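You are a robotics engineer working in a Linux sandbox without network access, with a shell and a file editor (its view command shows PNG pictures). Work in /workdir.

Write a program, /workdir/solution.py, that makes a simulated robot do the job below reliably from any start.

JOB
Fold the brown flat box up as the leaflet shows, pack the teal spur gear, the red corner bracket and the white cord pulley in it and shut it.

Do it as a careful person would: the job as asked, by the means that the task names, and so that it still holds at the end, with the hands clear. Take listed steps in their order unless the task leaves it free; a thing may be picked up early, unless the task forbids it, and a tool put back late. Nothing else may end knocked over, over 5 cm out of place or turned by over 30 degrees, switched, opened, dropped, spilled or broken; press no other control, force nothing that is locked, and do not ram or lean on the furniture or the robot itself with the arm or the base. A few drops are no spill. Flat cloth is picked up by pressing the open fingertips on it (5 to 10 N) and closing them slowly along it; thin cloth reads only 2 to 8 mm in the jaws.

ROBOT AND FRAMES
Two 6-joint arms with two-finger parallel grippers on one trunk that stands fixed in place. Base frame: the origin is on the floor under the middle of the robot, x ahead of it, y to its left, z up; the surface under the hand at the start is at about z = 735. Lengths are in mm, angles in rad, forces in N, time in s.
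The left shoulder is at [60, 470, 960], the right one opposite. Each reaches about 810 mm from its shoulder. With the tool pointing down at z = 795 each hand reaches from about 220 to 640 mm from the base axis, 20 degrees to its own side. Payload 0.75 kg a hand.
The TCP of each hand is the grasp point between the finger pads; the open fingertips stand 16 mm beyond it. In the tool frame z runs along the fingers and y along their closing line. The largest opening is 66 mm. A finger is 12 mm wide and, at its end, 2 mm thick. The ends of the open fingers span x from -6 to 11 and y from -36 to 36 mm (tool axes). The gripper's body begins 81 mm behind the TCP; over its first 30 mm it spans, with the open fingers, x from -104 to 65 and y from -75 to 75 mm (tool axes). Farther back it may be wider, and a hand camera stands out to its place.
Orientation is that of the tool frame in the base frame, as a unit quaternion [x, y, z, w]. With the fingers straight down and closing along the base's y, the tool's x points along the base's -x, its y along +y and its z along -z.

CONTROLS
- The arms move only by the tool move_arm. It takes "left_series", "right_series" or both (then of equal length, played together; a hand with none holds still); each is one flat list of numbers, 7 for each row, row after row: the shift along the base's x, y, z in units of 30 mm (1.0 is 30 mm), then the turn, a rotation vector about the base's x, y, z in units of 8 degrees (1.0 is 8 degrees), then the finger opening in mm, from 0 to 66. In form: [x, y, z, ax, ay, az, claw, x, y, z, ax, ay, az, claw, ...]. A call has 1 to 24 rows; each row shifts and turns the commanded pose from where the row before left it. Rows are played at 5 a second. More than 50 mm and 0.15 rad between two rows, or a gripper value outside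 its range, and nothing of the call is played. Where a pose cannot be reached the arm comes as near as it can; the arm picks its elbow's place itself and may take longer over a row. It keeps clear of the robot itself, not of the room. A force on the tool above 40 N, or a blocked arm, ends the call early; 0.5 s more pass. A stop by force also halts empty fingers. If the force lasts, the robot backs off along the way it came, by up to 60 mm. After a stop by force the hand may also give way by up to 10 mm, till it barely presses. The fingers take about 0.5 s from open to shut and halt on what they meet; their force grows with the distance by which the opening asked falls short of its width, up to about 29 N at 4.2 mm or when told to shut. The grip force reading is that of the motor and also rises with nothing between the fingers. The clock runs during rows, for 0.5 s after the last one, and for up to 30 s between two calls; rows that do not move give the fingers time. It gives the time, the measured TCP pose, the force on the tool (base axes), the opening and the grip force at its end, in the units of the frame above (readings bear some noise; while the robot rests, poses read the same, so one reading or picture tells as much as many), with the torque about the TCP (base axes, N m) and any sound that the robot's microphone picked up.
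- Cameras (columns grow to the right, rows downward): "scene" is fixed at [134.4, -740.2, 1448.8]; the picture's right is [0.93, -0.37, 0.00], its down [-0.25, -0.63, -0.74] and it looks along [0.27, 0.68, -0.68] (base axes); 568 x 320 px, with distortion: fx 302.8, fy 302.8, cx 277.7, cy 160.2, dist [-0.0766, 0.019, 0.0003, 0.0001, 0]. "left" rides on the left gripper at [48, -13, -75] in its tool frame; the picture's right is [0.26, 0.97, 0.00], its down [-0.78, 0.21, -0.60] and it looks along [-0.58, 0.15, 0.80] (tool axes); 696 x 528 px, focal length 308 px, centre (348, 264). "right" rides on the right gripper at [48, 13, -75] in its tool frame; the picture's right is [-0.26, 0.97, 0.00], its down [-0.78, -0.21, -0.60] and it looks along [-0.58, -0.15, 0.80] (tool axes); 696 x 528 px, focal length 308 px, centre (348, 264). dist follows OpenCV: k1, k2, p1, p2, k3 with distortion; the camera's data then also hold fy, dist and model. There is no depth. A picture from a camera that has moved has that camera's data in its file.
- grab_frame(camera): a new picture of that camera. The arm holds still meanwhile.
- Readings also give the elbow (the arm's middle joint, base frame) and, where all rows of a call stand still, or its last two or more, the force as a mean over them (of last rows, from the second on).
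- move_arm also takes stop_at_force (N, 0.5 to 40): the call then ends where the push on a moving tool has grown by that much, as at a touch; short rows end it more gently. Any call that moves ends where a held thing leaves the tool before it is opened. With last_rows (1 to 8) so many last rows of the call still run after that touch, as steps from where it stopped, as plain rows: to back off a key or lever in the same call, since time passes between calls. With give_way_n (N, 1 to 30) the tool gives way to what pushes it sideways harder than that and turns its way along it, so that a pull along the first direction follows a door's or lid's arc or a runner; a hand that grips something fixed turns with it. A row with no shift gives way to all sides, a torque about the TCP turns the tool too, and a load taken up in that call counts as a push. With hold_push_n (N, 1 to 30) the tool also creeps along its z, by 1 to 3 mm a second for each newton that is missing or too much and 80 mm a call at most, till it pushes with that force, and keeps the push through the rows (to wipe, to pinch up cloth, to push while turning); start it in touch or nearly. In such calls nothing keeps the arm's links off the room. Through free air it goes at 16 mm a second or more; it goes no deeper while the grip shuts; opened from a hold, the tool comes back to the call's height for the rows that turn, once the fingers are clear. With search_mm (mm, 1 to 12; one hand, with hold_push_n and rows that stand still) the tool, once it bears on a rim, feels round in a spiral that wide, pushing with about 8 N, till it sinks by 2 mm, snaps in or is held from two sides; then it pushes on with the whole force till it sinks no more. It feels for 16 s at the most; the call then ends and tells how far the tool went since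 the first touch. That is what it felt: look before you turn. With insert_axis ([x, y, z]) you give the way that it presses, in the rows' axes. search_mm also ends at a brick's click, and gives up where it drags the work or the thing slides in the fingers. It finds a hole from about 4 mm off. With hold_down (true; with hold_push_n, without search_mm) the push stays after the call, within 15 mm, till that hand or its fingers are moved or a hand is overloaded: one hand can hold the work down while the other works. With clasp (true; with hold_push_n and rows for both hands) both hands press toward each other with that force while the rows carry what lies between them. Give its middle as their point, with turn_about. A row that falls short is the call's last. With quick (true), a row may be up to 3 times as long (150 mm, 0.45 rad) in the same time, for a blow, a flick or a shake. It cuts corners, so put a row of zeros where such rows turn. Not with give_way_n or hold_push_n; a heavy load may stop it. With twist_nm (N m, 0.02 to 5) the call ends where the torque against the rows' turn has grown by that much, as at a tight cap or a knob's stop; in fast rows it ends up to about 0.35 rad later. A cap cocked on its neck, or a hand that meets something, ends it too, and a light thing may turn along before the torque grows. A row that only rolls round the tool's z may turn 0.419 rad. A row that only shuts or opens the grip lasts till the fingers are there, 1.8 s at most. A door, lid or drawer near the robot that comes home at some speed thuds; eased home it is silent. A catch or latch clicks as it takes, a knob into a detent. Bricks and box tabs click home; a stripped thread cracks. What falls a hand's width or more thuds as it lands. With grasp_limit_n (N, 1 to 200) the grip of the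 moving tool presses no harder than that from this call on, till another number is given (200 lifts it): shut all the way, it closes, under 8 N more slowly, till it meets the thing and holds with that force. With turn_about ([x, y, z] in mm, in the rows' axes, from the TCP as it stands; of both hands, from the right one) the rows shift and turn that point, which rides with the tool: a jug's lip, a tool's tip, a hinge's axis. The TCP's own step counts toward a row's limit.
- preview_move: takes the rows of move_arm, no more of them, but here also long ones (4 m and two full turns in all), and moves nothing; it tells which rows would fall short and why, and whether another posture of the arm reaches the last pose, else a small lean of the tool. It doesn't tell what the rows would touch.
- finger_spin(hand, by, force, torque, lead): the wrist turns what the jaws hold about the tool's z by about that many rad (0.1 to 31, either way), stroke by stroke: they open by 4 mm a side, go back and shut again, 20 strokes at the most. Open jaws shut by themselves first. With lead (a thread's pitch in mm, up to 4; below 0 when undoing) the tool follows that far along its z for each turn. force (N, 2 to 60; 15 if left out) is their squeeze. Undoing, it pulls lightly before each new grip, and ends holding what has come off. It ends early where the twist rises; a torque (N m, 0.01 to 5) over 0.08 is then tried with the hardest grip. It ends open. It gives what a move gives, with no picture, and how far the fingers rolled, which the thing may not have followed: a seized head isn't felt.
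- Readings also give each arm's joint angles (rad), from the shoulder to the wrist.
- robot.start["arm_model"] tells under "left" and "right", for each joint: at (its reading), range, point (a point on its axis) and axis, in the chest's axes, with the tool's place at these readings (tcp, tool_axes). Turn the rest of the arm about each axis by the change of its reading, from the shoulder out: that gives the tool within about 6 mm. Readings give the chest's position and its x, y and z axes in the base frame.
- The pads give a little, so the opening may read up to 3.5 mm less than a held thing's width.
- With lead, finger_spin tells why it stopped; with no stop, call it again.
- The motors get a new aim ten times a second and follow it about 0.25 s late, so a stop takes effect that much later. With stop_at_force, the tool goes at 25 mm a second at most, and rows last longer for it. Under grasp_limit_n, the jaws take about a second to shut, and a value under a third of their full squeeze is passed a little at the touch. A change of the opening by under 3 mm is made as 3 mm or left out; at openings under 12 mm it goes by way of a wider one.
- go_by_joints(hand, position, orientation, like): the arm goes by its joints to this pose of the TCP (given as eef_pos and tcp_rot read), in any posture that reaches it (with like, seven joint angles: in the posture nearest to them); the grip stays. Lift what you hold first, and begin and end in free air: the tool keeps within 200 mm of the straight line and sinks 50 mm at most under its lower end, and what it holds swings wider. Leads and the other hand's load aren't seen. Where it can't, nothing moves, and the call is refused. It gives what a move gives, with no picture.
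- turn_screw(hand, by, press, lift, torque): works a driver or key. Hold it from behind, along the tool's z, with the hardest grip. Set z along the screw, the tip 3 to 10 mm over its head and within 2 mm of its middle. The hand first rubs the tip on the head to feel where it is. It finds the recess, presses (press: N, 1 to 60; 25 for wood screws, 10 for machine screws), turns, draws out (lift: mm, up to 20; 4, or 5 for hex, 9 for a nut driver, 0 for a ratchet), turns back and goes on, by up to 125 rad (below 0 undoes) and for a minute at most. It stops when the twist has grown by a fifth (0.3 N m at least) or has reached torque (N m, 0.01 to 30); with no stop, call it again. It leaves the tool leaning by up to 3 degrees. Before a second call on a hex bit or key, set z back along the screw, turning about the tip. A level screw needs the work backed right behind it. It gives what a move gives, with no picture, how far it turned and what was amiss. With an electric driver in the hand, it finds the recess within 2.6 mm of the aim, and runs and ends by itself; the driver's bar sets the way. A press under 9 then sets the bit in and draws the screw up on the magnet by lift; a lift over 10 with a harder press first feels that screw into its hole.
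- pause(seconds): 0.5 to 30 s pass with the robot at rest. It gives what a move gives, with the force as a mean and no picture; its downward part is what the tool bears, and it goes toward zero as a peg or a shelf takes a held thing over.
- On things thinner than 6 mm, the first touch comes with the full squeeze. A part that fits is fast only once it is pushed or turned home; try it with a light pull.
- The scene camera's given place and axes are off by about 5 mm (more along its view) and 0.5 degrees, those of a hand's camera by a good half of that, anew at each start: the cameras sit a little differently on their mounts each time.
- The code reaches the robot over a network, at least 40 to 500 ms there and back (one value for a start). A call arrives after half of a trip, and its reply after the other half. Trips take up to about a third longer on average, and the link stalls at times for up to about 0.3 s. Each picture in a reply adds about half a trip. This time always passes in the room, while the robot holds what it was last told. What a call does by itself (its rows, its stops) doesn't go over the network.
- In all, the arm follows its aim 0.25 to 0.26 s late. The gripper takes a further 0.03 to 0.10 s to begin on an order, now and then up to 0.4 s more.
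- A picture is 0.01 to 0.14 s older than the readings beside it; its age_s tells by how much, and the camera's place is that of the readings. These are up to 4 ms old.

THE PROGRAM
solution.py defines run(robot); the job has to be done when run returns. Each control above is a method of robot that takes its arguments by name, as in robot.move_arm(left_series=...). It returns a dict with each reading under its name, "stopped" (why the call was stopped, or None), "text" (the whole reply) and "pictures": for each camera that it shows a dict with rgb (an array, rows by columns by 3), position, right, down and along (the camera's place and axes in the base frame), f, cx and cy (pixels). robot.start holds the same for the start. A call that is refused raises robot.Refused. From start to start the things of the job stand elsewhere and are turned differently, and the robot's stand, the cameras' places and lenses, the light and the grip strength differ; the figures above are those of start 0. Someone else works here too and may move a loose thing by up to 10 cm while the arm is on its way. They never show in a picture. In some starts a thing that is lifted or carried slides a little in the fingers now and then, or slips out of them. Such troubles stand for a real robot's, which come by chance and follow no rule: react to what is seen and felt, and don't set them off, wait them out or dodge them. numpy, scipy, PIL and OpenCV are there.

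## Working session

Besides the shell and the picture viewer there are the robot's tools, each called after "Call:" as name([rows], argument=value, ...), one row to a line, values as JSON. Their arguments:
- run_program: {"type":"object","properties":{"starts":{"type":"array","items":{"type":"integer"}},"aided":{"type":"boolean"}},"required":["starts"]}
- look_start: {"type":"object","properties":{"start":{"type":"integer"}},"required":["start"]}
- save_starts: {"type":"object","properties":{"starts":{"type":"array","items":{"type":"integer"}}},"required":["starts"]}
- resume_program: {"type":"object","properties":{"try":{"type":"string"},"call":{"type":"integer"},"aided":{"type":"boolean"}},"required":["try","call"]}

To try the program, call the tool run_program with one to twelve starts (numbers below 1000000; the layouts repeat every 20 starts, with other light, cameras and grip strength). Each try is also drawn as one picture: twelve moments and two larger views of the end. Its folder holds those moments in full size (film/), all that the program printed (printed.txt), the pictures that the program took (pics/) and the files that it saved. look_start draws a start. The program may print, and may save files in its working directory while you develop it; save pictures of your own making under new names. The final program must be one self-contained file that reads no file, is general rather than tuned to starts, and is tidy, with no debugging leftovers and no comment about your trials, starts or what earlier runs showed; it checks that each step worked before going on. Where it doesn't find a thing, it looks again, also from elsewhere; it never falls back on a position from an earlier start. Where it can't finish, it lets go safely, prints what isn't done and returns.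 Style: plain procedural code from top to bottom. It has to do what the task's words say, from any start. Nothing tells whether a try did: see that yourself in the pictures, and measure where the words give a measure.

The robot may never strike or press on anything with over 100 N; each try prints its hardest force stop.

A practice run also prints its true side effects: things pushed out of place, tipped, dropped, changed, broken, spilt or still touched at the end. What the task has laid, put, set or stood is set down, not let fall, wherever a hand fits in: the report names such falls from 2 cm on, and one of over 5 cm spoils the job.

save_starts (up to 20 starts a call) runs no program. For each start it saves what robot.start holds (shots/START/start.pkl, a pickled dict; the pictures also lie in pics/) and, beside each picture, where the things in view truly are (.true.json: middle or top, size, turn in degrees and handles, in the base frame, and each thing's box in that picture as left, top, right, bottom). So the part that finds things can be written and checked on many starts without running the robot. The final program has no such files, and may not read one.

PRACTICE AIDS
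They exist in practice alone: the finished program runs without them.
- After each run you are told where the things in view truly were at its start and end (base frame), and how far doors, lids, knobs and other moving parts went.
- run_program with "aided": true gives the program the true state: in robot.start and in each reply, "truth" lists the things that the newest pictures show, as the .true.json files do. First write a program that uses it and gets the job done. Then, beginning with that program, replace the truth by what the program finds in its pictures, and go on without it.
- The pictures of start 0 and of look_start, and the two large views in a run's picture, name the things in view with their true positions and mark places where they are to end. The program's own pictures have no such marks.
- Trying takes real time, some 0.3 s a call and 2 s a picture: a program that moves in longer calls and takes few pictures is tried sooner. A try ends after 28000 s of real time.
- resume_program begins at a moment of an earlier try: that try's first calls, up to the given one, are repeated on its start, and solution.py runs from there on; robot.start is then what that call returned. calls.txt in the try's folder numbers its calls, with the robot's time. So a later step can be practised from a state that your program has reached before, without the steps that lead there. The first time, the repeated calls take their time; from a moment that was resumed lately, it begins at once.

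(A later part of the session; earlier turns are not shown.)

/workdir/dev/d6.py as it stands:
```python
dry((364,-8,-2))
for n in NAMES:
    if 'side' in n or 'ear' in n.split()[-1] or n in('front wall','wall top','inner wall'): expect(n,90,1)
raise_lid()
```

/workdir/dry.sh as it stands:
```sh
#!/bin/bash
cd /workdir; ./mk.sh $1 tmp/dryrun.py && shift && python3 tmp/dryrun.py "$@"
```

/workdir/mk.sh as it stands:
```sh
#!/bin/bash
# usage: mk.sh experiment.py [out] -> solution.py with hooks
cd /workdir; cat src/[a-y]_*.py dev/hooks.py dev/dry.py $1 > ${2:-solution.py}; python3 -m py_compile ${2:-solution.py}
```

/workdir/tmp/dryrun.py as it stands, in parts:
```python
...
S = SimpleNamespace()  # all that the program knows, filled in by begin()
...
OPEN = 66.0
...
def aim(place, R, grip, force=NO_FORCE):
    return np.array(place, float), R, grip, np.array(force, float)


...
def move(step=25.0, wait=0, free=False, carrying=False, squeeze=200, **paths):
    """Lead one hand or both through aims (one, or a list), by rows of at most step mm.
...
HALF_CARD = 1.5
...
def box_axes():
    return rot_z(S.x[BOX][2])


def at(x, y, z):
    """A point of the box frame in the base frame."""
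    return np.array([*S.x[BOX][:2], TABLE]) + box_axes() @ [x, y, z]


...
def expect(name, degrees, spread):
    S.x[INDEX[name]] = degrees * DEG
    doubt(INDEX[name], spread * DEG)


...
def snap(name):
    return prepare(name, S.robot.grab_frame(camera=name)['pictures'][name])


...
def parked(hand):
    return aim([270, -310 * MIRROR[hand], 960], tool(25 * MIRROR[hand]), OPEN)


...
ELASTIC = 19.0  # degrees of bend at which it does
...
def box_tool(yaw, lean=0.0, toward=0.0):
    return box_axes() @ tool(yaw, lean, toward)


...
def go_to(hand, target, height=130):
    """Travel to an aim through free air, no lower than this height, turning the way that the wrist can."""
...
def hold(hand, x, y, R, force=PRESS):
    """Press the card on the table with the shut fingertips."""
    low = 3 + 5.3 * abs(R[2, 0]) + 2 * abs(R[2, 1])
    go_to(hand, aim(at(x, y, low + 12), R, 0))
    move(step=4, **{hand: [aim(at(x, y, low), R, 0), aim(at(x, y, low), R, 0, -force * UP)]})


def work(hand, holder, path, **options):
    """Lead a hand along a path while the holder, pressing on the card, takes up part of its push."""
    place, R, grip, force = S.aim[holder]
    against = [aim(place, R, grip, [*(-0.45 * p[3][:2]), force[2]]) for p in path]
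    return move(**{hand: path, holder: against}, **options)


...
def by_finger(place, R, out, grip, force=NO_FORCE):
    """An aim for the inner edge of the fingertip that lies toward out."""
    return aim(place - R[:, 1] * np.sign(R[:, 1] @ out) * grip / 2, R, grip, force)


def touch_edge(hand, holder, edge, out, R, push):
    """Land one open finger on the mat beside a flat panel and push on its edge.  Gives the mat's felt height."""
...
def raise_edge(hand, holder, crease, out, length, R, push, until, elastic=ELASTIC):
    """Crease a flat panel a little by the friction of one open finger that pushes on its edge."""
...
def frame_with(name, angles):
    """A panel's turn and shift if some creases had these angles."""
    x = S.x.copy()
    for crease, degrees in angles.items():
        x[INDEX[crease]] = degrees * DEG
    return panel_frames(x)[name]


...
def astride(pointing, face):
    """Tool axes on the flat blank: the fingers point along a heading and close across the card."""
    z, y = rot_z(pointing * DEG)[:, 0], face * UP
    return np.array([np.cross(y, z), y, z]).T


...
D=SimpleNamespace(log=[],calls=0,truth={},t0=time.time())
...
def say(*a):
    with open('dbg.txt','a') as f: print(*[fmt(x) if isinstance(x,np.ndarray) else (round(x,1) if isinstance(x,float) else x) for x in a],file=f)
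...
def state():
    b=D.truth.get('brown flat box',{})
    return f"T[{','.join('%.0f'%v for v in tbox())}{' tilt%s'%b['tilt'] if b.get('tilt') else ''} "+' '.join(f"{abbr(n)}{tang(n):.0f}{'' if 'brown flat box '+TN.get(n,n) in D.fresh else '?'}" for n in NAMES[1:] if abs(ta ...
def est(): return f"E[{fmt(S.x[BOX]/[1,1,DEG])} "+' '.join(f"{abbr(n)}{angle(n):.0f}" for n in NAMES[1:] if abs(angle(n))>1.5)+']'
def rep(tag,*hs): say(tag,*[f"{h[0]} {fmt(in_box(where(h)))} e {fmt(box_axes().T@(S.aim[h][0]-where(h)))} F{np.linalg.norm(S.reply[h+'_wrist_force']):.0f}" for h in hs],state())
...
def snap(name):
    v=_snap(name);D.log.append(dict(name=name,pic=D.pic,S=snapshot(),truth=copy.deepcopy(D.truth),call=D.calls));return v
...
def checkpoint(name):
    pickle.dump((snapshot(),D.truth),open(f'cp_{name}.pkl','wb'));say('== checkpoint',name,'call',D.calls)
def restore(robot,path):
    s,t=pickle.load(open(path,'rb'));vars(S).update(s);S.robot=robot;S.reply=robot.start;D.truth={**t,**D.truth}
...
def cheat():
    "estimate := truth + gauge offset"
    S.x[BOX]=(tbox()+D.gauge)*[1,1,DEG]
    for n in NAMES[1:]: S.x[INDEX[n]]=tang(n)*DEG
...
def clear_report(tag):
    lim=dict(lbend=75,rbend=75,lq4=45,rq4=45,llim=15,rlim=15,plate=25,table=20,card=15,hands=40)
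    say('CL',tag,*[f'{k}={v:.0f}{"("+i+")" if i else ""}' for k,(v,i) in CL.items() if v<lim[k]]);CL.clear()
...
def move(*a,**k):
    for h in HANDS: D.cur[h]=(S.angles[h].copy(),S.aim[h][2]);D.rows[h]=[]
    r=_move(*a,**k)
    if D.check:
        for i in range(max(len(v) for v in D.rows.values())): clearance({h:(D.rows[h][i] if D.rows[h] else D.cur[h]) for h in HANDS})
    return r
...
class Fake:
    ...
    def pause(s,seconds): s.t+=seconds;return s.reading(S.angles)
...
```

View /workdir/tmp/s.png

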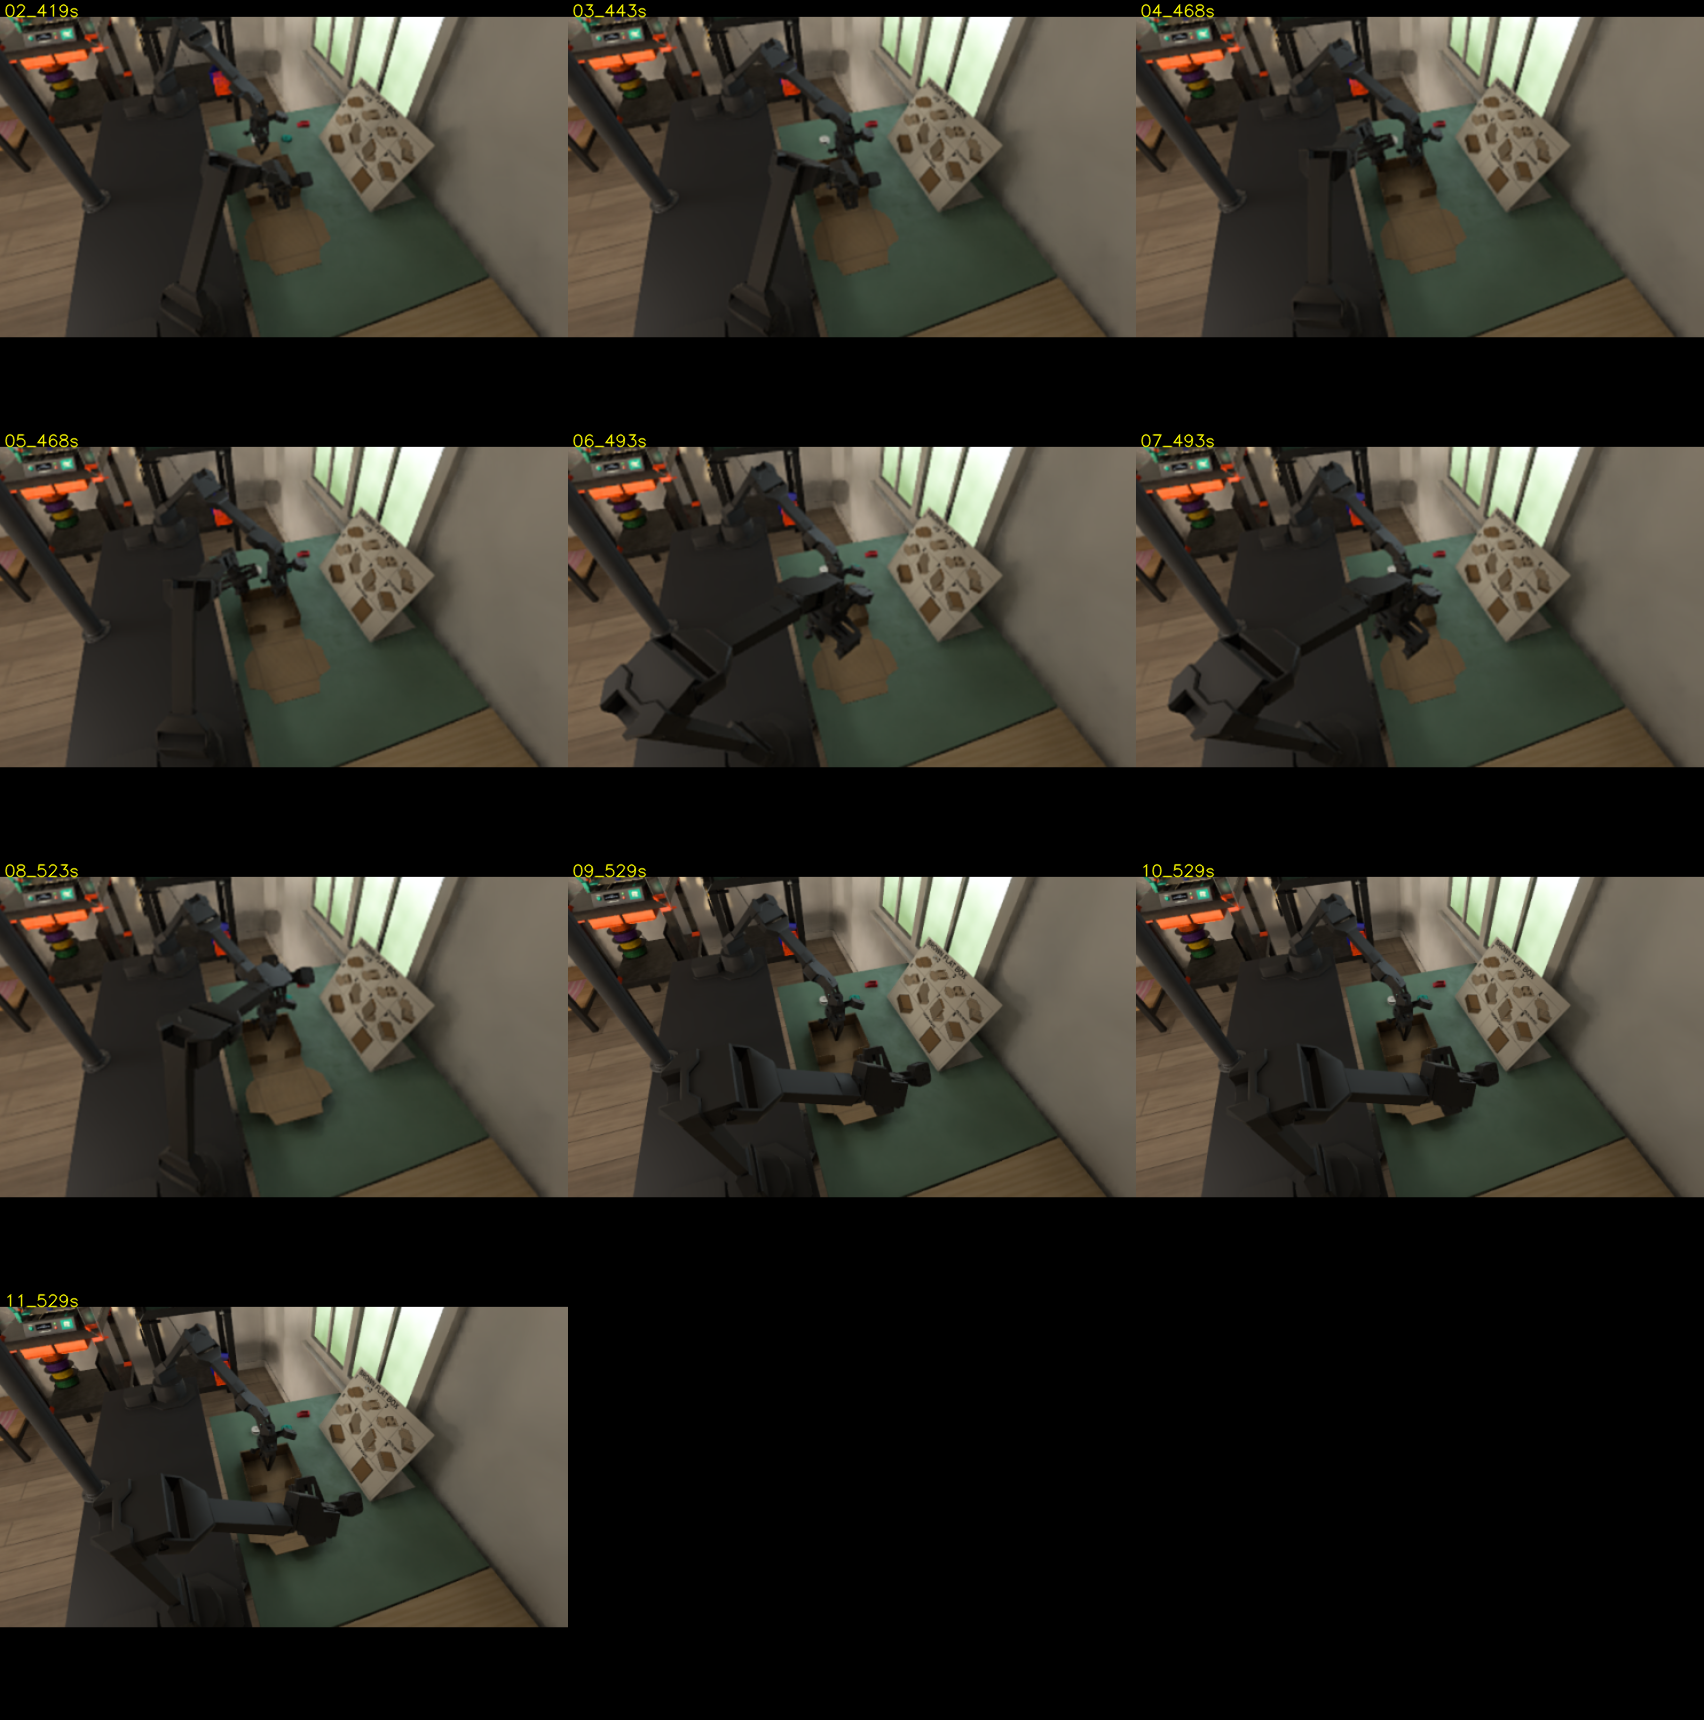

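```bash
cd /workdir && cat > src/g_lid.py <<'E'


def lid_frame(wall, lid, flap=0.0, name='lid'):
    return frame_with(name, {'back wall': wall, 'lid': lid, 'flap': flap})


def lifting(wall, lid, lean, depth, push, felt):
    """The right hand's aim with back wall and lid raised so far, its lower finger this deep under the flap."""
    turn, shift = lid_frame(wall, lid, 0.2 * lid, 'flap')
    along, across, R = -turn[:, 1], turn[:, 2], box_tool(0, lean, 90)
    place = turn @ [0, -347, -1] + shift + felt + depth * (R[:, 2] if wall + lid + lean < 90 else -along)
    return by_finger(place, R, -box_axes()[:, 1], OPEN, across * min(1, 0.2 + wall / ELASTIC) - along * push)


def raise_lid():
    hold('left', 0, 10, box_tool(0, 20, -90), 15)
    felt = touch_edge('right', 'left', at(0, -347, HALF_CARD), -box_axes()[:, 1], box_tool(0, 5, 90), 4)
    work('right', 'left', [lifting(w, w, 5 + 13 * w, 0, 4 - 0.3 * w, felt) for w in np.arange(0.25, 4.1, 0.25)], step=4)
    rep('tilted', 'right', 'left')
    work('right', 'left', [lifting(4, 4, 57, d, p, felt) for d, p in ((10, 1), (24, 0.5), (22, 0))], step=4)
    rep('under', 'right', 'left');snap('scene');say(state())
    for part in (range(6, 20, 2), range(20, 40, 4), range(40, 60, 4), range(60, 90, 5)):
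        work('right', 'left', [lifting(w, min(15, 0.8 * w), np.interp(w, (20, 60), (57, 45)), 22, 0, felt) for w in part], step=12)
        snap('scene');rep(('lid', part[-1]), 'right', 'left')
    work('right', 'left', [lifting(90, 25, 45, 22, 0, felt)], step=12)
    S.reply = S.robot.pause(seconds=6)
    snap('scene');rep('up', 'right', 'left')
    work('right', 'left', [lifting(w, (w - 40) / 2, 45, 22, 0, felt) for w in range(85, 39, -5)])
    place, R = S.aim['right'][:2]
    move(right=aim(place - 45 * R[:, 2], R, OPEN))
    expect('back wall', 48, 5)
    expect('lid', 8, 5)
    rep('rest', 'right', 'left')
    clear_report('raise lid')
E
cat > dev/x8.py <<'E'
def main(robot):
    restore(robot,'/workdir/runs/035_start12/cp_wall.pkl');D.check=True
    raise_lid();snap('right');go_to('right',parked('right'),260);snap('scene');say(est(),state());cheat()
    checkpoint('lid')
E
./dry.sh dev/d6.py; ./mk.sh dev/x8.py
```

```text
T[0,0,0 ]
CL raise lid hands=37(lmotor/f01)
```

Call:
resume_program(try="runs/035_start12", call=225, aided=true)

```text
start 12: the program ran to its end; ended at 538 s after 24 calls; force stops 0; side effects: order box is still touched; picture: runs/037_start12/film.png
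truly, at the start (base frame, mm): brown flat box middle [406.0, -68.0, 736.0], turned 167.0 degrees; teal spur gear middle [505.0, 209.0, 743.0], turned -57.0 degrees; brown flat box inside top [405.0, -69.0, 738.0], turned 167.0 degrees; red corner bracket middle [608.0, 279.0, 743.0], turned 165.0 degrees; white cord pulley middle [377.0, 234.0, 743.0], turned 77.0 degrees; brown flat box right side middle [291.0, -41.0, 736.0], turned to 0.0 degrees (shut 90.0, open 0.0); brown flat box right front ear middle [316.0, 68.0, 736.0], turned to -0.0 degrees (shut 90.0, open 0.0); brown flat box front wall middle [431.0, 43.0, 736.0], turned to -0.0 degrees (shut 90.0, open 0.0); brown flat box right back ear middle [265.0, -151.0, 736.0], turned to 0.0 degrees (shut 90.0, open 0.0); brown flat box wall top middle [438.0, 72.0, 736.0], turned to -0.0 degrees (shut 90.0, open 0.0); brown flat box back wall middle [380.0, -178.0, 736.0], turned to -0.0 degrees (shut 90.0, open 0.0); brown flat box inner wall middle [444.0, 100.0, 736.0], turned to -0.0 degrees (shut 90.0, open 0.0); brown flat box left side middle [521.0, -94.0, 736.0], turned to 0.0 degrees (shut 90.0, open 0.0); brown flat box left front ear middle [546.0, 15.0, 736.0], turned to -0.0 degrees (shut 90.0, open 0.0); brown flat box left back ear middle [496.0, -204.0, 736.0], turned to 0.0 degrees (shut 90.0, open 0.0); brown flat box right lid wing middle [250.0, -263.0, 736.0], turned to 0.0 degrees (shut 90.0, open 0.0)
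truly, at the end (base frame, mm): brown flat box middle [365.0, -11.0, 736.0], turned 178.0 degrees; teal spur gear middle [505.0, 209.0, 743.0], turned -57.0 degrees; brown flat box inside top [365.0, -12.0, 738.0], turned 178.0 degrees; red corner bracket middle [608.0, 279.0, 743.0], turned 165.0 degrees; white cord pulley middle [377.0, 234.0, 743.0], turned 77.0 degrees; brown flat box inner wall middle [369.0, 69.0, 765.0], turned to 99.4 degrees (shut 90.0, open 0.0); brown flat box front wall middle [369.0, 76.0, 763.0], turned to 89.6 degrees (shut 90.0, open 0.0); brown flat box wall top middle [369.0, 73.0, 790.0], turned to 79.7 degrees (shut 90.0, open 0.0); brown flat box right front ear middle [306.0, 75.0, 764.0], turned to 89.6 degrees (shut 90.0, open 0.0); brown flat box left side middle [457.0, -14.0, 763.0], turned to 88.7 degrees (shut 90.0, open 0.0); brown flat box right side middle [273.0, -7.0, 763.0], turned to 88.7 degrees (shut 90.0, open 0.0); brown flat box left back ear middle [425.0, -98.0, 764.0], turned to 86.8 degrees (shut 90.0, open 0.0); brown flat box right back ear middle [299.0, -93.0, 764.0], turned to 87.3 degrees (shut 90.0, open 0.0); brown flat box back wall middle [361.0, -124.0, 736.0], turned to 0.0 degrees (shut 90.0, open 0.0); brown flat box lid middle [356.0, -232.0, 736.0], turned to -0.0 degrees (shut 90.0, open 0.0); brown flat box right lid wing middle [249.0, -231.0, 737.0], turned to 0.1 degrees (shut 90.0, open 0.0)
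truly, parts that move: brown flat box right side turns from 90 (shut) to 0 (open) degrees: 0 at the start, 0 to 88.7 on the way, 88.7 at the end; brown flat box right front ear turns from 90 (shut) to 0 (open) degrees: -0 at the start, -0 to 89.6 on the way, 89.6 at the end; brown flat box front wall turns from 90 (shut) to 0 (open) degrees: -0 at the start, -0 to 89.6 on the way, 89.6 at the end; brown flat box right back ear turns from 90 (shut) to 0 (open) degrees: 0 at the start, 0 to 87.3 on the way, 87.3 at the end; brown flat box wall top turns from 90 (shut) to 0 (open) degrees: -0 at the start, -0 to 79.7 on the way, 79.7 at the end; brown flat box back wall turns from 90 (shut) to 0 (open) degrees: -0 at the start, -0.1 to -0 on the way, 0 at the end; brown flat box inner wall turns from 90 (shut) to 0 (open) degrees: -0 at the start, -0 to 99.4 on the way, 99.4 at the end; brown flat box left side turns from 90 (shut) to 0 (open) degrees: 0 at the start, 0 to 88.7 on the way, 88.7 at the end
```

```bash
cd /workdir && cat $(ls -d runs/* | tail -1)/dbg.txt | sed 's/FS89.* IW99?*//'
```

```text
land r 0.1,-316.1,4.8 e -0.1,2.0,-0.1 F11 l 0.1,9.7,3.7 e -0.1,0.3,0.0 F26 T[365,-10,-2 ]
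tilted r -0.2,-322.7,63.1 e 0.2,-4.2,-0.5 F6 l 0.1,9.7,3.8 e -0.1,0.3,-0.1 F23 T[365,-10,-2 ]
under r 2.0,-306.8,51.0 e -2.0,-1.7,-0.4 F7 l 0.1,9.5,3.7 e -0.1,0.5,-0.0 F23 T[365,-10,-2 ]
T[365,-10,-2 ]
('lid', 18) r 0.5,-273.6,148.5 e -0.5,-1.5,-1.6 F5 l 0.1,9.6,3.8 e -0.1,0.4,-0.1 F23 T[365,-10,-2 ]
('lid', 36) r 0.9,-223.0,204.9 e -0.9,-2.8,-0.7 F5 l 0.1,9.6,3.8 e -0.1,0.4,-0.1 F22 T[365,-10,-2 ]
('lid', 56) r 0.3,-150.7,247.0 e -0.3,-3.0,-1.1 F6 l 0.1,9.6,3.8 e -0.1,0.4,-0.1 F23 T[365,-10,-2 ]
('lid', 85) r -0.5,-32.2,260.9 e 0.5,-3.4,0.7 F9 l 0.1,9.5,3.8 e -0.1,0.5,-0.1 F22 T[365,-10,-2 ]
up r -0.2,20.0,246.0 e 0.2,-4.1,0.9 F8 l 0.2,9.4,3.8 e -0.2,0.6,-0.1 F22 T[365,-11,-2 ]
rest r 0.3,-277.5,210.4 e -0.3,-2.2,-1.3 F6 l 0.2,9.4,3.8 e -0.2,0.6,-0.1 F22 T[365,-11,-2 ]
CL raise lid hands=38(rf01/motor)
E[367.4,-13.3,-2.0 ]
== checkpoint lid call 24
real 56 calls 24
```

```bash
cd /workdir && cat > src/g_lid.py <<'E'


def lid_frame(wall, lid, flap=0.0, name='lid'):
    return frame_with(name, {'back wall': wall, 'lid': lid, 'flap': flap})


def lifting(wall, lid):
    """The right hand's aim with back wall and lid raised so far by its lower finger, from behind the flap."""
    turn, shift = lid_frame(wall, lid, 3, 'flap')
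    R = box_tool(0, np.interp(wall, (20, 60), (55, 45)), 90)
    return by_finger(turn @ [0, -322, -HALF_CARD] + shift, R, -box_axes()[:, 1], OPEN, turn[:, 2])


def raise_lid():
    hold('left', 0, 10, box_tool(0, 20, -90), 15)
    back = -box_axes()[:, 1]
    raise_edge('right', 'left', at(0, -139.9, HALF_CARD), back, 207.1, box_tool(0, 5, 90), 5, 32)
    snap('scene');rep('set', 'right', 'left')
    R = box_tool(0, 55, 90)
    move(right=[by_finger(at(0, y, z), R, back, OPEN) for y, z in ((-375, 90), (-375, 27), (-316, 27))])
    snap('scene');rep('under', 'right', 'left')
    for part in (range(0, 20, 2), range(20, 40, 4), range(40, 60, 4), range(60, 90, 5)):
        work('right', 'left', [lifting(w, min(25, 14 + 0.6 * w)) for w in part], step=12)
        snap('scene');rep(('lid', part[-1]), 'right', 'left')
    work('right', 'left', [lifting(90, 32)], step=12)
    S.reply = S.robot.pause(seconds=6)
    snap('scene');rep('up', 'right', 'left')
    work('right', 'left', [lifting(w, 10 + (w - 40) / 3) for w in range(85, 39, -5)])
    place, R = S.aim['right'][:2]
    move(right=aim(place - 45 * R[:, 2], R, OPEN))
    expect('back wall', 48, 5)
    expect('lid', 15, 5)
    rep('rest', 'right', 'left')
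    clear_report('raise lid')
E
./dry.sh dev/d6.py; ./mk.sh dev/x8.py
```

```text
CL raise lid hands=16(rf01/motor)
```

Call:
resume_program(try="runs/035_start12", call=225, aided=true)

```text
start 12: the program ran to its end; ended at 547 s after 27 calls; force stops 0; side effects: order box is still touched; picture: runs/038_start12/film.png
truly, at the start (base frame, mm): brown flat box middle [406.0, -68.0, 736.0], turned 167.0 degrees; teal spur gear middle [505.0, 209.0, 743.0], turned -57.0 degrees; brown flat box inside top [405.0, -69.0, 738.0], turned 167.0 degrees; red corner bracket middle [608.0, 279.0, 743.0], turned 165.0 degrees; white cord pulley middle [377.0, 234.0, 743.0], turned 77.0 degrees; brown flat box right side middle [291.0, -41.0, 736.0], turned to 0.0 degrees (shut 90.0, open 0.0); brown flat box right front ear middle [316.0, 68.0, 736.0], turned to -0.0 degrees (shut 90.0, open 0.0); brown flat box front wall middle [431.0, 43.0, 736.0], turned to -0.0 degrees (shut 90.0, open 0.0); brown flat box right back ear middle [265.0, -151.0, 736.0], turned to 0.0 degrees (shut 90.0, open 0.0); brown flat box wall top middle [438.0, 72.0, 736.0], turned to -0.0 degrees (shut 90.0, open 0.0); brown flat box back wall middle [380.0, -178.0, 736.0], turned to -0.0 degrees (shut 90.0, open 0.0); brown flat box inner wall middle [444.0, 100.0, 736.0], turned to -0.0 degrees (shut 90.0, open 0.0); brown flat box left side middle [521.0, -94.0, 736.0], turned to 0.0 degrees (shut 90.0, open 0.0); brown flat box left front ear middle [546.0, 15.0, 736.0], turned to -0.0 degrees (shut 90.0, open 0.0); brown flat box left back ear middle [496.0, -204.0, 736.0], turned to 0.0 degrees (shut 90.0, open 0.0); brown flat box right lid wing middle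 [250.0, -263.0, 736.0], turned to 0.0 degrees (shut 90.0, open 0.0)
truly, at the end (base frame, mm): brown flat box middle [369.0, -5.0, 736.0], turned 179.0 degrees; teal spur gear middle [505.0, 209.0, 743.0], turned -57.0 degrees; brown flat box inside top [368.0, -7.0, 738.0], turned 179.0 degrees; red corner bracket middle [608.0, 279.0, 743.0], turned 165.0 degrees; white cord pulley middle [377.0, 234.0, 743.0], turned 77.0 degrees; brown flat box inner wall middle [370.0, 75.0, 765.0], turned to 99.4 degrees (shut 90.0, open 0.0); brown flat box front wall middle [370.0, 82.0, 763.0], turned to 89.6 degrees (shut 90.0, open 0.0); brown flat box wall top middle [370.0, 79.0, 790.0], turned to 79.7 degrees (shut 90.0, open 0.0); brown flat box left side middle [461.0, -6.0, 763.0], turned to 88.7 degrees (shut 90.0, open 0.0); brown flat box right front ear middle [307.0, 80.0, 764.0], turned to 89.6 degrees (shut 90.0, open 0.0); brown flat box right side middle [276.0, -3.0, 763.0], turned to 88.7 degrees (shut 90.0, open 0.0); brown flat box left back ear middle [430.0, -91.0, 764.0], turned to 86.7 degrees (shut 90.0, open 0.0); brown flat box right back ear middle [304.0, -88.0, 764.0], turned to 87.2 degrees (shut 90.0, open 0.0); brown flat box back wall middle [367.0, -118.0, 736.0], turned to -0.0 degrees (shut 90.0, open 0.0); brown flat box lid flap middle [363.0, -326.0, 771.0], turned to 10.7 degrees (shut 90.0, open 0.0); brown flat box lid middle [365.0, -225.0, 750.0], turned to 9.4 degrees (shut 90.0, open 0.0)
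truly, parts that move: brown flat box right side turns from 90 (shut) to 0 (open) degrees: 0 at the start, 0 to 88.7 on the way, 88.7 at the end; brown flat box right front ear turns from 90 (shut) to 0 (open) degrees: -0 at the start, -0 to 89.6 on the way, 89.6 at the end; brown flat box front wall turns from 90 (shut) to 0 (open) degrees: -0 at the start, -0 to 89.6 on the way, 89.6 at the end; brown flat box right back ear turns from 90 (shut) to 0 (open) degrees: 0 at the start, 0 to 87.3 on the way, 87.2 at the end; brown flat box wall top turns from 90 (shut) to 0 (open) degrees: -0 at the start, -0 to 79.7 on the way, 79.7 at the end; brown flat box back wall turns from 90 (shut) to 0 (open) degrees: -0 at the start, -0.1 to 6.9 on the way, -0 at the end; brown flat box inner wall turns from 90 (shut) to 0 (open) degrees: -0 at the start, -0 to 99.4 on the way, 99.4 at the end; brown flat box left side turns from 90 (shut) to 0 (open) degrees: 0 at the start, 0 to 88.7 on the way, 88.7 at the end
```

```bash
cd /workdir && cat $(ls -d runs/* | tail -1)/dbg.txt | sed 's/FS89.* IW99?*//'
```

```text
land r -0.4,-315.3,4.6 e 0.4,1.2,-0.0 F13 l -0.8,9.5,3.7 e 0.8,0.5,-0.0 F26 T[365,-9,-2 ]
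raised r 1.1,-285.5,113.8 e -1.1,2.3,0.7 F8 l -0.5,9.5,3.7 e 0.5,0.5,-0.0 F24 T[365,-9,-2  L29 FL4]
set r 1.3,-320.1,116.4 e -1.3,-2.0,0.2 F8 l -0.5,9.5,3.8 e 0.5,0.5,-0.1 F23 T[365,-9,-2  L7]
under r 14.2,-323.0,50.6 e -14.2,26.0,3.5 F23 l 1.9,13.5,3.7 e -1.9,-3.5,-0.0 F26 T[368,-4,-1  L5 FL2]
('lid', 18) r 1.4,-250.1,170.1 e -1.4,-2.3,-1.6 F5 l 1.9,13.4,3.7 e -1.9,-3.4,-0.0 F27 T[368,-4,-1  L10 FL11]
('lid', 36) r 1.3,-195.0,218.6 e -1.3,-2.7,-1.0 F6 l 1.9,13.3,3.7 e -1.9,-3.3,-0.1 F26 T[368,-4,-1  L10 FL11]
('lid', 56) r 0.8,-119.5,249.7 e -0.8,-2.9,-0.4 F9 l 2.0,13.2,3.7 e -2.0,-3.2,-0.1 F26 T[368,-5,-1  L10 FL11?]
('lid', 85) r -0.2,-3.2,248.5 e 0.2,-2.8,0.8 F9 l 2.1,13.2,3.7 e -2.1,-3.2,-0.1 F25 T[368,-5,-1  L10 FL11?]
up r -0.5,36.2,231.8 e 0.5,-3.3,1.1 F7 l 2.2,13.0,3.7 e -2.2,-3.0,-0.1 F26 T[368,-5,-1  L10 FL11?]
rest r 2.4,-255.9,230.1 e -2.4,-2.2,-0.9 F5 l 2.4,12.8,3.9 e -2.4,-2.8,-0.2 F25 T[368,-5,-1  L9 FL11]
CL raise lid hands=16(rf01/motor)
E[367.4,-13.3,-2.0  L9? FL11]
== checkpoint lid call 27
real 67 calls 27
```

```bash
cd /workdir && python3 - <<'E'
s=open('src/g_lid.py').read()
s=s.replace("box_tool(0, 5, 90), 5, 32)","box_tool(0, 5, 90), 5, 37)").replace("((-375, 90), (-375, 27), (-316, 27))","((-375, 90), (-375, 13), (-319, 13))")
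s=s.replace("min(25, 14 + 0.6 * w)","min(24, 7 + 0.8 * w)")
open('src/g_lid.py','w').write(s)
E
./dry.sh dev/d6.py; ./mk.sh dev/x8.py
```

```text
CL raise lid hands=16(rf01/motor)
```

Call:
resume_program(try="runs/035_start12", call=225, aided=true)

```text
start 12: the program ran to its end; ended at 552 s after 28 calls; force stops 0; side effects: order box is still touched; picture: runs/039_start12/film.png
truly, at the start (base frame, mm): brown flat box middle [406.0, -68.0, 736.0], turned 167.0 degrees; teal spur gear middle [505.0, 209.0, 743.0], turned -57.0 degrees; brown flat box inside top [405.0, -69.0, 738.0], turned 167.0 degrees; red corner bracket middle [608.0, 279.0, 743.0], turned 165.0 degrees; white cord pulley middle [377.0, 234.0, 743.0], turned 77.0 degrees; brown flat box right side middle [291.0, -41.0, 736.0], turned to 0.0 degrees (shut 90.0, open 0.0); brown flat box right front ear middle [316.0, 68.0, 736.0], turned to -0.0 degrees (shut 90.0, open 0.0); brown flat box front wall middle [431.0, 43.0, 736.0], turned to -0.0 degrees (shut 90.0, open 0.0); brown flat box right back ear middle [265.0, -151.0, 736.0], turned to 0.0 degrees (shut 90.0, open 0.0); brown flat box wall top middle [438.0, 72.0, 736.0], turned to -0.0 degrees (shut 90.0, open 0.0); brown flat box back wall middle [380.0, -178.0, 736.0], turned to -0.0 degrees (shut 90.0, open 0.0); brown flat box inner wall middle [444.0, 100.0, 736.0], turned to -0.0 degrees (shut 90.0, open 0.0); brown flat box left side middle [521.0, -94.0, 736.0], turned to 0.0 degrees (shut 90.0, open 0.0); brown flat box left front ear middle [546.0, 15.0, 736.0], turned to -0.0 degrees (shut 90.0, open 0.0); brown flat box left back ear middle [496.0, -204.0, 736.0], turned to 0.0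 degrees (shut 90.0, open 0.0); brown flat box right lid wing middle [250.0, -263.0, 736.0], turned to 0.0 degrees (shut 90.0, open 0.0)
truly, at the end (base frame, mm): brown flat box middle [366.0, -10.0, 736.0], turned 178.0 degrees; teal spur gear middle [505.0, 209.0, 743.0], turned -57.0 degrees; brown flat box inside top [366.0, -12.0, 738.0], turned 178.0 degrees; red corner bracket middle [608.0, 279.0, 743.0], turned 165.0 degrees; white cord pulley middle [377.0, 234.0, 743.0], turned 77.0 degrees; brown flat box inner wall middle [369.0, 70.0, 765.0], turned to 99.4 degrees (shut 90.0, open 0.0); brown flat box front wall middle [369.0, 77.0, 763.0], turned to 89.6 degrees (shut 90.0, open 0.0); brown flat box wall top middle [369.0, 73.0, 790.0], turned to 79.7 degrees (shut 90.0, open 0.0); brown flat box right front ear middle [306.0, 76.0, 764.0], turned to 89.6 degrees (shut 90.0, open 0.0); brown flat box left side middle [458.0, -13.0, 763.0], turned to 88.7 degrees (shut 90.0, open 0.0); brown flat box right side middle [274.0, -7.0, 763.0], turned to 88.7 degrees (shut 90.0, open 0.0); brown flat box right back ear middle [300.0, -92.0, 764.0], turned to 87.3 degrees (shut 90.0, open 0.0); brown flat box left back ear middle [425.0, -97.0, 764.0], turned to 86.8 degrees (shut 90.0, open 0.0); brown flat box back wall middle [362.0, -123.0, 740.0], turned to 6.9 degrees (shut 90.0, open 0.0); brown flat box lid flap middle [355.0, -316.0, 823.0], turned to 1.2 degrees (shut 90.0, open 0.0); brown flat box right lid wing middle [250.0, -222.0, 780.0], turned to 0.1 degrees (shut 90.0, open 0.0)
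truly, parts that move: brown flat box right side turns from 90 (shut) to 0 (open) degrees: 0 at the start, 0 to 88.7 on the way, 88.7 at the end; brown flat box right front ear turns from 90 (shut) to 0 (open) degrees: -0 at the start, -0 to 89.6 on the way, 89.6 at the end; brown flat box front wall turns from 90 (shut) to 0 (open) degrees: -0 at the start, -0 to 89.6 on the way, 89.6 at the end; brown flat box right back ear turns from 90 (shut) to 0 (open) degrees: 0 at the start, 0 to 87.3 on the way, 87.3 at the end; brown flat box wall top turns from 90 (shut) to 0 (open) degrees: -0 at the start, -0 to 79.7 on the way, 79.7 at the end; brown flat box back wall turns from 90 (shut) to 0 (open) degrees: -0 at the start, -0.1 to 34.1 on the way, 6.9 at the end; brown flat box inner wall turns from 90 (shut) to 0 (open) degrees: -0 at the start, -0 to 99.4 on the way, 99.4 at the end; brown flat box left side turns from 90 (shut) to 0 (open) degrees: 0 at the start, 0 to 88.7 on the way, 88.7 at the end
```

```bash
cd /workdir && cat $(ls -d runs/* | tail -1)/dbg.txt | sed 's/FS89.* IW99?*//'
```

```text
land r -0.0,-315.5,4.6 e 0.0,1.3,0.1 F13 l -0.9,9.6,3.7 e 0.9,0.4,-0.0 F25 T[365,-10,-2 ]
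raised r 1.5,-274.4,129.7 e -1.5,1.4,-0.2 F8 l -0.6,9.6,3.7 e 0.6,0.4,-0.0 F23 T[365,-10,-2  L36 FL4]
set r 1.6,-320.4,132.4 e -1.6,-1.8,0.2 F8 l -0.6,9.5,3.8 e 0.6,0.5,-0.1 F25 T[365,-10,-2  L10]
under r 2.0,-299.0,42.2 e -2.0,-1.1,-2.1 F3 l -0.6,9.5,3.8 e 0.6,0.5,-0.1 F24 T[365,-10,-2  L10]
('lid', 18) r 1.4,-257.1,160.7 e -1.4,-2.3,-0.5 F8 l -0.6,9.4,3.8 e 0.6,0.6,-0.1 F25 T[366,-10,-2  BW11 L31]
('lid', 36) r 1.5,-198.5,215.8 e -1.5,-2.0,0.2 F6 l -0.5,9.3,3.8 e 0.5,0.7,-0.1 F25 T[366,-10,-2  BW24 L40]
('lid', 56) r 1.2,-123.7,248.0 e -1.2,-1.8,0.8 F8 l -0.5,9.3,3.8 e 0.5,0.7,-0.1 F23 T[366,-10,-2  BW34 L52]
('lid', 85) r -1.3,-5.8,249.4 e 1.3,-3.2,1.0 F10 l -0.5,9.3,3.8 e 0.5,0.7,-0.1 F23 T[366,-10,-2  BW7 L19]
up r -0.6,36.9,231.3 e 0.6,-4.0,1.7 F7 l -0.4,9.1,3.6 e 0.4,0.9,0.1 F24 T[366,-10,-2  BW7 L19]
rest r 1.5,-255.9,228.8 e -1.5,-2.2,0.5 F5 l -0.4,9.1,3.6 e 0.4,0.9,0.1 F24 T[366,-10,-2  BW7 L19]
CL raise lid hands=16(rf01/motor)
E[367.4,-13.3,-2.0  BW7 L19?]
== checkpoint lid call 28
real 71 calls 28
```

```bash
cd /workdir
cat > src/g_lid.py <<'E'


def lid_frame(wall, lid, flap=0.0, name='lid'):
    return frame_with(name, {'back wall': wall, 'lid': lid, 'flap': flap})


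def on_flap(wall, lid, flap=0.0, pull=0.0):
    """The aim of a hand that pinches the flap and pulls on it, with the three creases bent so far."""
    turn, shift = lid_frame(wall, lid, flap, 'flap')
    return aim(turn @ [0, -325, 0] + shift, turn @ astride(65, 1), 0, pull * turn @ [0, -1, 0.3])


def raise_lid():
    hold('left', 0, 10, box_tool(0, 20, -90), 15)
    back = -box_axes()[:, 1]
    raise_edge('right', 'left', at(0, -139.9, HALF_CARD), back, 207.1, box_tool(0, 5, 90), 5, 37)
    snap('scene');rep('set', 'right', 'left')
    R = on_flap(12, 26)[1]
    move(right=[by_finger(at(0, y, z), R, back, OPEN) for y, z in ((-375, 90), (-375, 15), (-319, 15))])
    snap('scene');rep('under', 'right', 'left')
    move(step=12, right=[by_finger(on_flap(w, 7 + 1.6 * w)[0], R, back, OPEN) for w in range(0, 13, 3)])
    move(wait=2, right=on_flap(12, 26))
    snap('scene');rep(('pinched', S.reply['right_opening']), 'right', 'left')
    for part in (range(15, 40, 3), range(40, 60, 4), range(60, 91, 5)):
        work('right', 'left', [on_flap(w, np.interp(w, (12, 35), (26, 12)), 0, 3.5) for w in part], step=12)
        snap('scene');rep(('lid', part[-1]), 'right', 'left')
    S.reply = S.robot.pause(seconds=6)
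    snap('scene');rep('up', 'right', 'left')
    work('right', 'left', [on_flap(w, 10, 0, (w - 50) / 12) for w in range(85, 49, -5)])
    place, R = S.aim['right'][:2]
    move(wait=1, right=aim(place, R, OPEN))
    move(right=aim(place - 45 * R[:, 2], R, OPEN))
    expect('back wall', 48, 5)
    expect('lid', 10, 5)
    snap('right');rep('rest', 'right', 'left')
    clear_report('raise lid')
E
./dry.sh dev/d6.py; ./mk.sh dev/x8.py
```

```text
CL raise lid rq4=30
```

Call:
resume_program(try="runs/035_start12", call=225, aided=true)

```text
start 12: the program ran to its end; ended at 553 s after 30 calls; force stops 0; side effects: order box is still touched; picture: runs/040_start12/film.png
truly, at the start (base frame, mm): brown flat box middle [406.0, -68.0, 736.0], turned 167.0 degrees; teal spur gear middle [505.0, 209.0, 743.0], turned -57.0 degrees; brown flat box inside top [405.0, -69.0, 738.0], turned 167.0 degrees; red corner bracket middle [608.0, 279.0, 743.0], turned 165.0 degrees; white cord pulley middle [377.0, 234.0, 743.0], turned 77.0 degrees; brown flat box right side middle [291.0, -41.0, 736.0], turned to 0.0 degrees (shut 90.0, open 0.0); brown flat box right front ear middle [316.0, 68.0, 736.0], turned to -0.0 degrees (shut 90.0, open 0.0); brown flat box front wall middle [431.0, 43.0, 736.0], turned to -0.0 degrees (shut 90.0, open 0.0); brown flat box right back ear middle [265.0, -151.0, 736.0], turned to 0.0 degrees (shut 90.0, open 0.0); brown flat box wall top middle [438.0, 72.0, 736.0], turned to -0.0 degrees (shut 90.0, open 0.0); brown flat box back wall middle [380.0, -178.0, 736.0], turned to -0.0 degrees (shut 90.0, open 0.0); brown flat box inner wall middle [444.0, 100.0, 736.0], turned to -0.0 degrees (shut 90.0, open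 0.0); brown flat box left side middle [521.0, -94.0, 736.0], turned to 0.0 degrees (shut 90.0, open 0.0); brown flat box left front ear middle [546.0, 15.0, 736.0], turned to -0.0 degrees (shut 90.0, open 0.0); brown flat box left back ear middle [496.0, -204.0, 736.0], turned to 0.0 degrees (shut 90.0, open 0.0); brown flat box right lid wing middle [250.0, -263.0, 736.0], turned to 0.0 degrees (shut 90.0, open 0.0)
truly, at the end (base frame, mm): brown flat box middle [366.0, -11.0, 736.0], turned 178.0 degrees; teal spur gear middle [505.0, 209.0, 743.0], turned -57.0 degrees; brown flat box inside top [366.0, -12.0, 738.0], turned 178.0 degrees; red corner bracket middle [608.0, 279.0, 743.0], turned 165.0 degrees; white cord pulley middle [377.0, 234.0, 743.0], turned 77.0 degrees; brown flat box inner wall middle [369.0, 69.0, 765.0], turned to 99.4 degrees (shut 90.0, open 0.0); brown flat box front wall middle [369.0, 76.0, 763.0], turned to 89.6 degrees (shut 90.0, open 0.0); brown flat box wall top middle [369.0, 73.0, 790.0], turned to 79.7 degrees (shut 90.0, open 0.0); brown flat box right front ear middle [306.0, 75.0, 764.0], turned to 89.6 degrees (shut 90.0, open 0.0); brown flat box left side middle [458.0, -14.0, 763.0], turned to 88.7 degrees (shut 90.0, open 0.0); brown flat box right side middle [274.0, -7.0, 763.0], turned to 88.7 degrees (shut 90.0, open 0.0); brown flat box lid flap middle [357.0, -248.0, 919.0], turned to -0.9 degrees (shut 90.0, open 0.0); brown flat box left back ear middle [425.0, -98.0, 764.0], turned to 86.8 degrees (shut 90.0, open 0.0); brown flat box right back ear middle [300.0, -93.0, 764.0], turned to 87.3 degrees (shut 90.0, open 0.0); brown flat box back wall middle [362.0, -118.0, 753.0], turned to 38.4 degrees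 (shut 90.0, open 0.0); brown flat box right lid wing middle [251.0, -185.0, 838.0], turned to 0.1 degrees (shut 90.0, open 0.0)
truly, parts that move: brown flat box right side turns from 90 (shut) to 0 (open) degrees: 0 at the start, 0 to 88.7 on the way, 88.7 at the end; brown flat box right front ear turns from 90 (shut) to 0 (open) degrees: -0 at the start, -0 to 89.6 on the way, 89.6 at the end; brown flat box front wall turns from 90 (shut) to 0 (open) degrees: -0 at the start, -0 to 89.6 on the way, 89.6 at the end; brown flat box right back ear turns from 90 (shut) to 0 (open) degrees: 0 at the start, 0 to 89.2 on the way, 87.3 at the end; brown flat box wall top turns from 90 (shut) to 0 (open) degrees: -0 at the start, -0 to 79.7 on the way, 79.7 at the end; brown flat box back wall turns from 90 (shut) to 0 (open) degrees: -0 at the start, -0.1 to 84.9 on the way, 38.4 at the end; brown flat box inner wall turns from 90 (shut) to 0 (open) degrees: -0 at the start, -0 to 99.4 on the way, 99.4 at the end; brown flat box left side turns from 90 (shut) to 0 (open) degrees: 0 at the start, 0 to 88.7 on the way, 88.7 at the end
```

```bash
cd /workdir && cat $(ls -d runs/* | tail -1)/dbg.txt | sed 's/FS89.* IW99?*//'
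```

```text
land r -0.3,-315.3,4.7 e 0.3,1.2,-0.1 F14 l -0.8,9.5,3.7 e 0.8,0.5,-0.0 F26 T[365,-9,-2 ]
raised r 1.1,-274.2,129.6 e -1.1,1.2,-0.2 F7 l -0.5,9.5,3.7 e 0.5,0.5,-0.0 F23 T[365,-9,-2  L36 FL4]
set r 1.4,-320.1,132.0 e -1.4,-2.1,0.5 F8 l -0.5,9.4,3.8 e 0.5,0.6,-0.1 F24 T[365,-9,-2  L10]
under r -2.0,-298.7,39.8 e 2.0,-0.0,1.2 F4 l -0.5,9.4,3.8 e 0.5,0.6,-0.1 F24 T[365,-9,-2  L10]
('pinched', 1.8) r 0.4,-284.2,126.0 e -0.4,-0.4,0.6 F4 l -0.4,9.3,3.8 e 0.4,0.7,-0.1 F24 T[365,-10,-2  BW9 L30]
('lid', 39) r 0.7,-243.8,176.9 e -0.7,-0.7,2.0 F7 l -0.6,8.8,3.8 e 0.6,1.2,-0.1 F23 T[366,-10,-2  BW29 L25 FL-3]
('lid', 56) r 1.0,-185.9,216.1 e -1.0,0.2,1.3 F8 l -0.7,8.4,3.8 e 0.7,1.6,-0.1 F24 T[365,-10,-2  BW48 L23 FL-2]
('lid', 90) r 1.9,-48.5,234.6 e -1.9,0.4,1.4 F18 l -0.7,8.4,3.8 e 0.7,1.6,-0.1 F22 T[365,-10,-2  BW83 L21 FL-2]
up r 1.9,-47.3,234.7 e -1.9,-0.7,1.3 F14 l -0.7,8.4,3.8 e 0.7,1.6,-0.1 F22 T[365,-10,-2  BW85 L20 FL-2]
rest r -18.0,-231.5,237.5 e -1.1,-2.2,0.5 F6 l -0.5,8.2,3.7 e 0.5,1.8,-0.0 F23 T[366,-11,-2  BW38 L16]
CL raise lid rq4=31
E[367.4,-13.3,-2.0  BW38 L16]
== checkpoint lid call 30
real 80 calls 30
```

```bash
cd /workdir && ls -d runs/* | tail -2 && tail -3 runs/040_start12/calls.txt
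cat src/g_lid.py | head -20
```

```text
runs/039_start12
runs/040_start12
253 549.6 s grab_frame
254 552.9 s move_arm
255 553.0 s grab_frame


def lid_frame(wall, lid, flap=0.0, name='lid'):
    return frame_with(name, {'back wall': wall, 'lid': lid, 'flap': flap})


def on_flap(wall, lid, flap=0.0, pull=0.0):
    """The aim of a hand that pinches the flap and pulls on it, with the three creases bent so far."""
    turn, shift = lid_frame(wall, lid, flap, 'flap')
    return aim(turn @ [0, -325, 0] + shift, turn @ astride(65, 1), 0, pull * turn @ [0, -1, 0.3])


def raise_lid():
    hold('left', 0, 10, box_tool(0, 20, -90), 15)
    back = -box_axes()[:, 1]
    raise_edge('right', 'left', at(0, -139.9, HALF_CARD), back, 207.1, box_tool(0, 5, 90), 5, 37)
    snap('scene');rep('set', 'right', 'left')
    R = on_flap(12, 26)[1]
    move(right=[by_finger(at(0, y, z), R, back, OPEN) for y, z in ((-375, 90), (-375, 15), (-319, 15))])
    snap('scene');rep('under', 'right', 'left')
```

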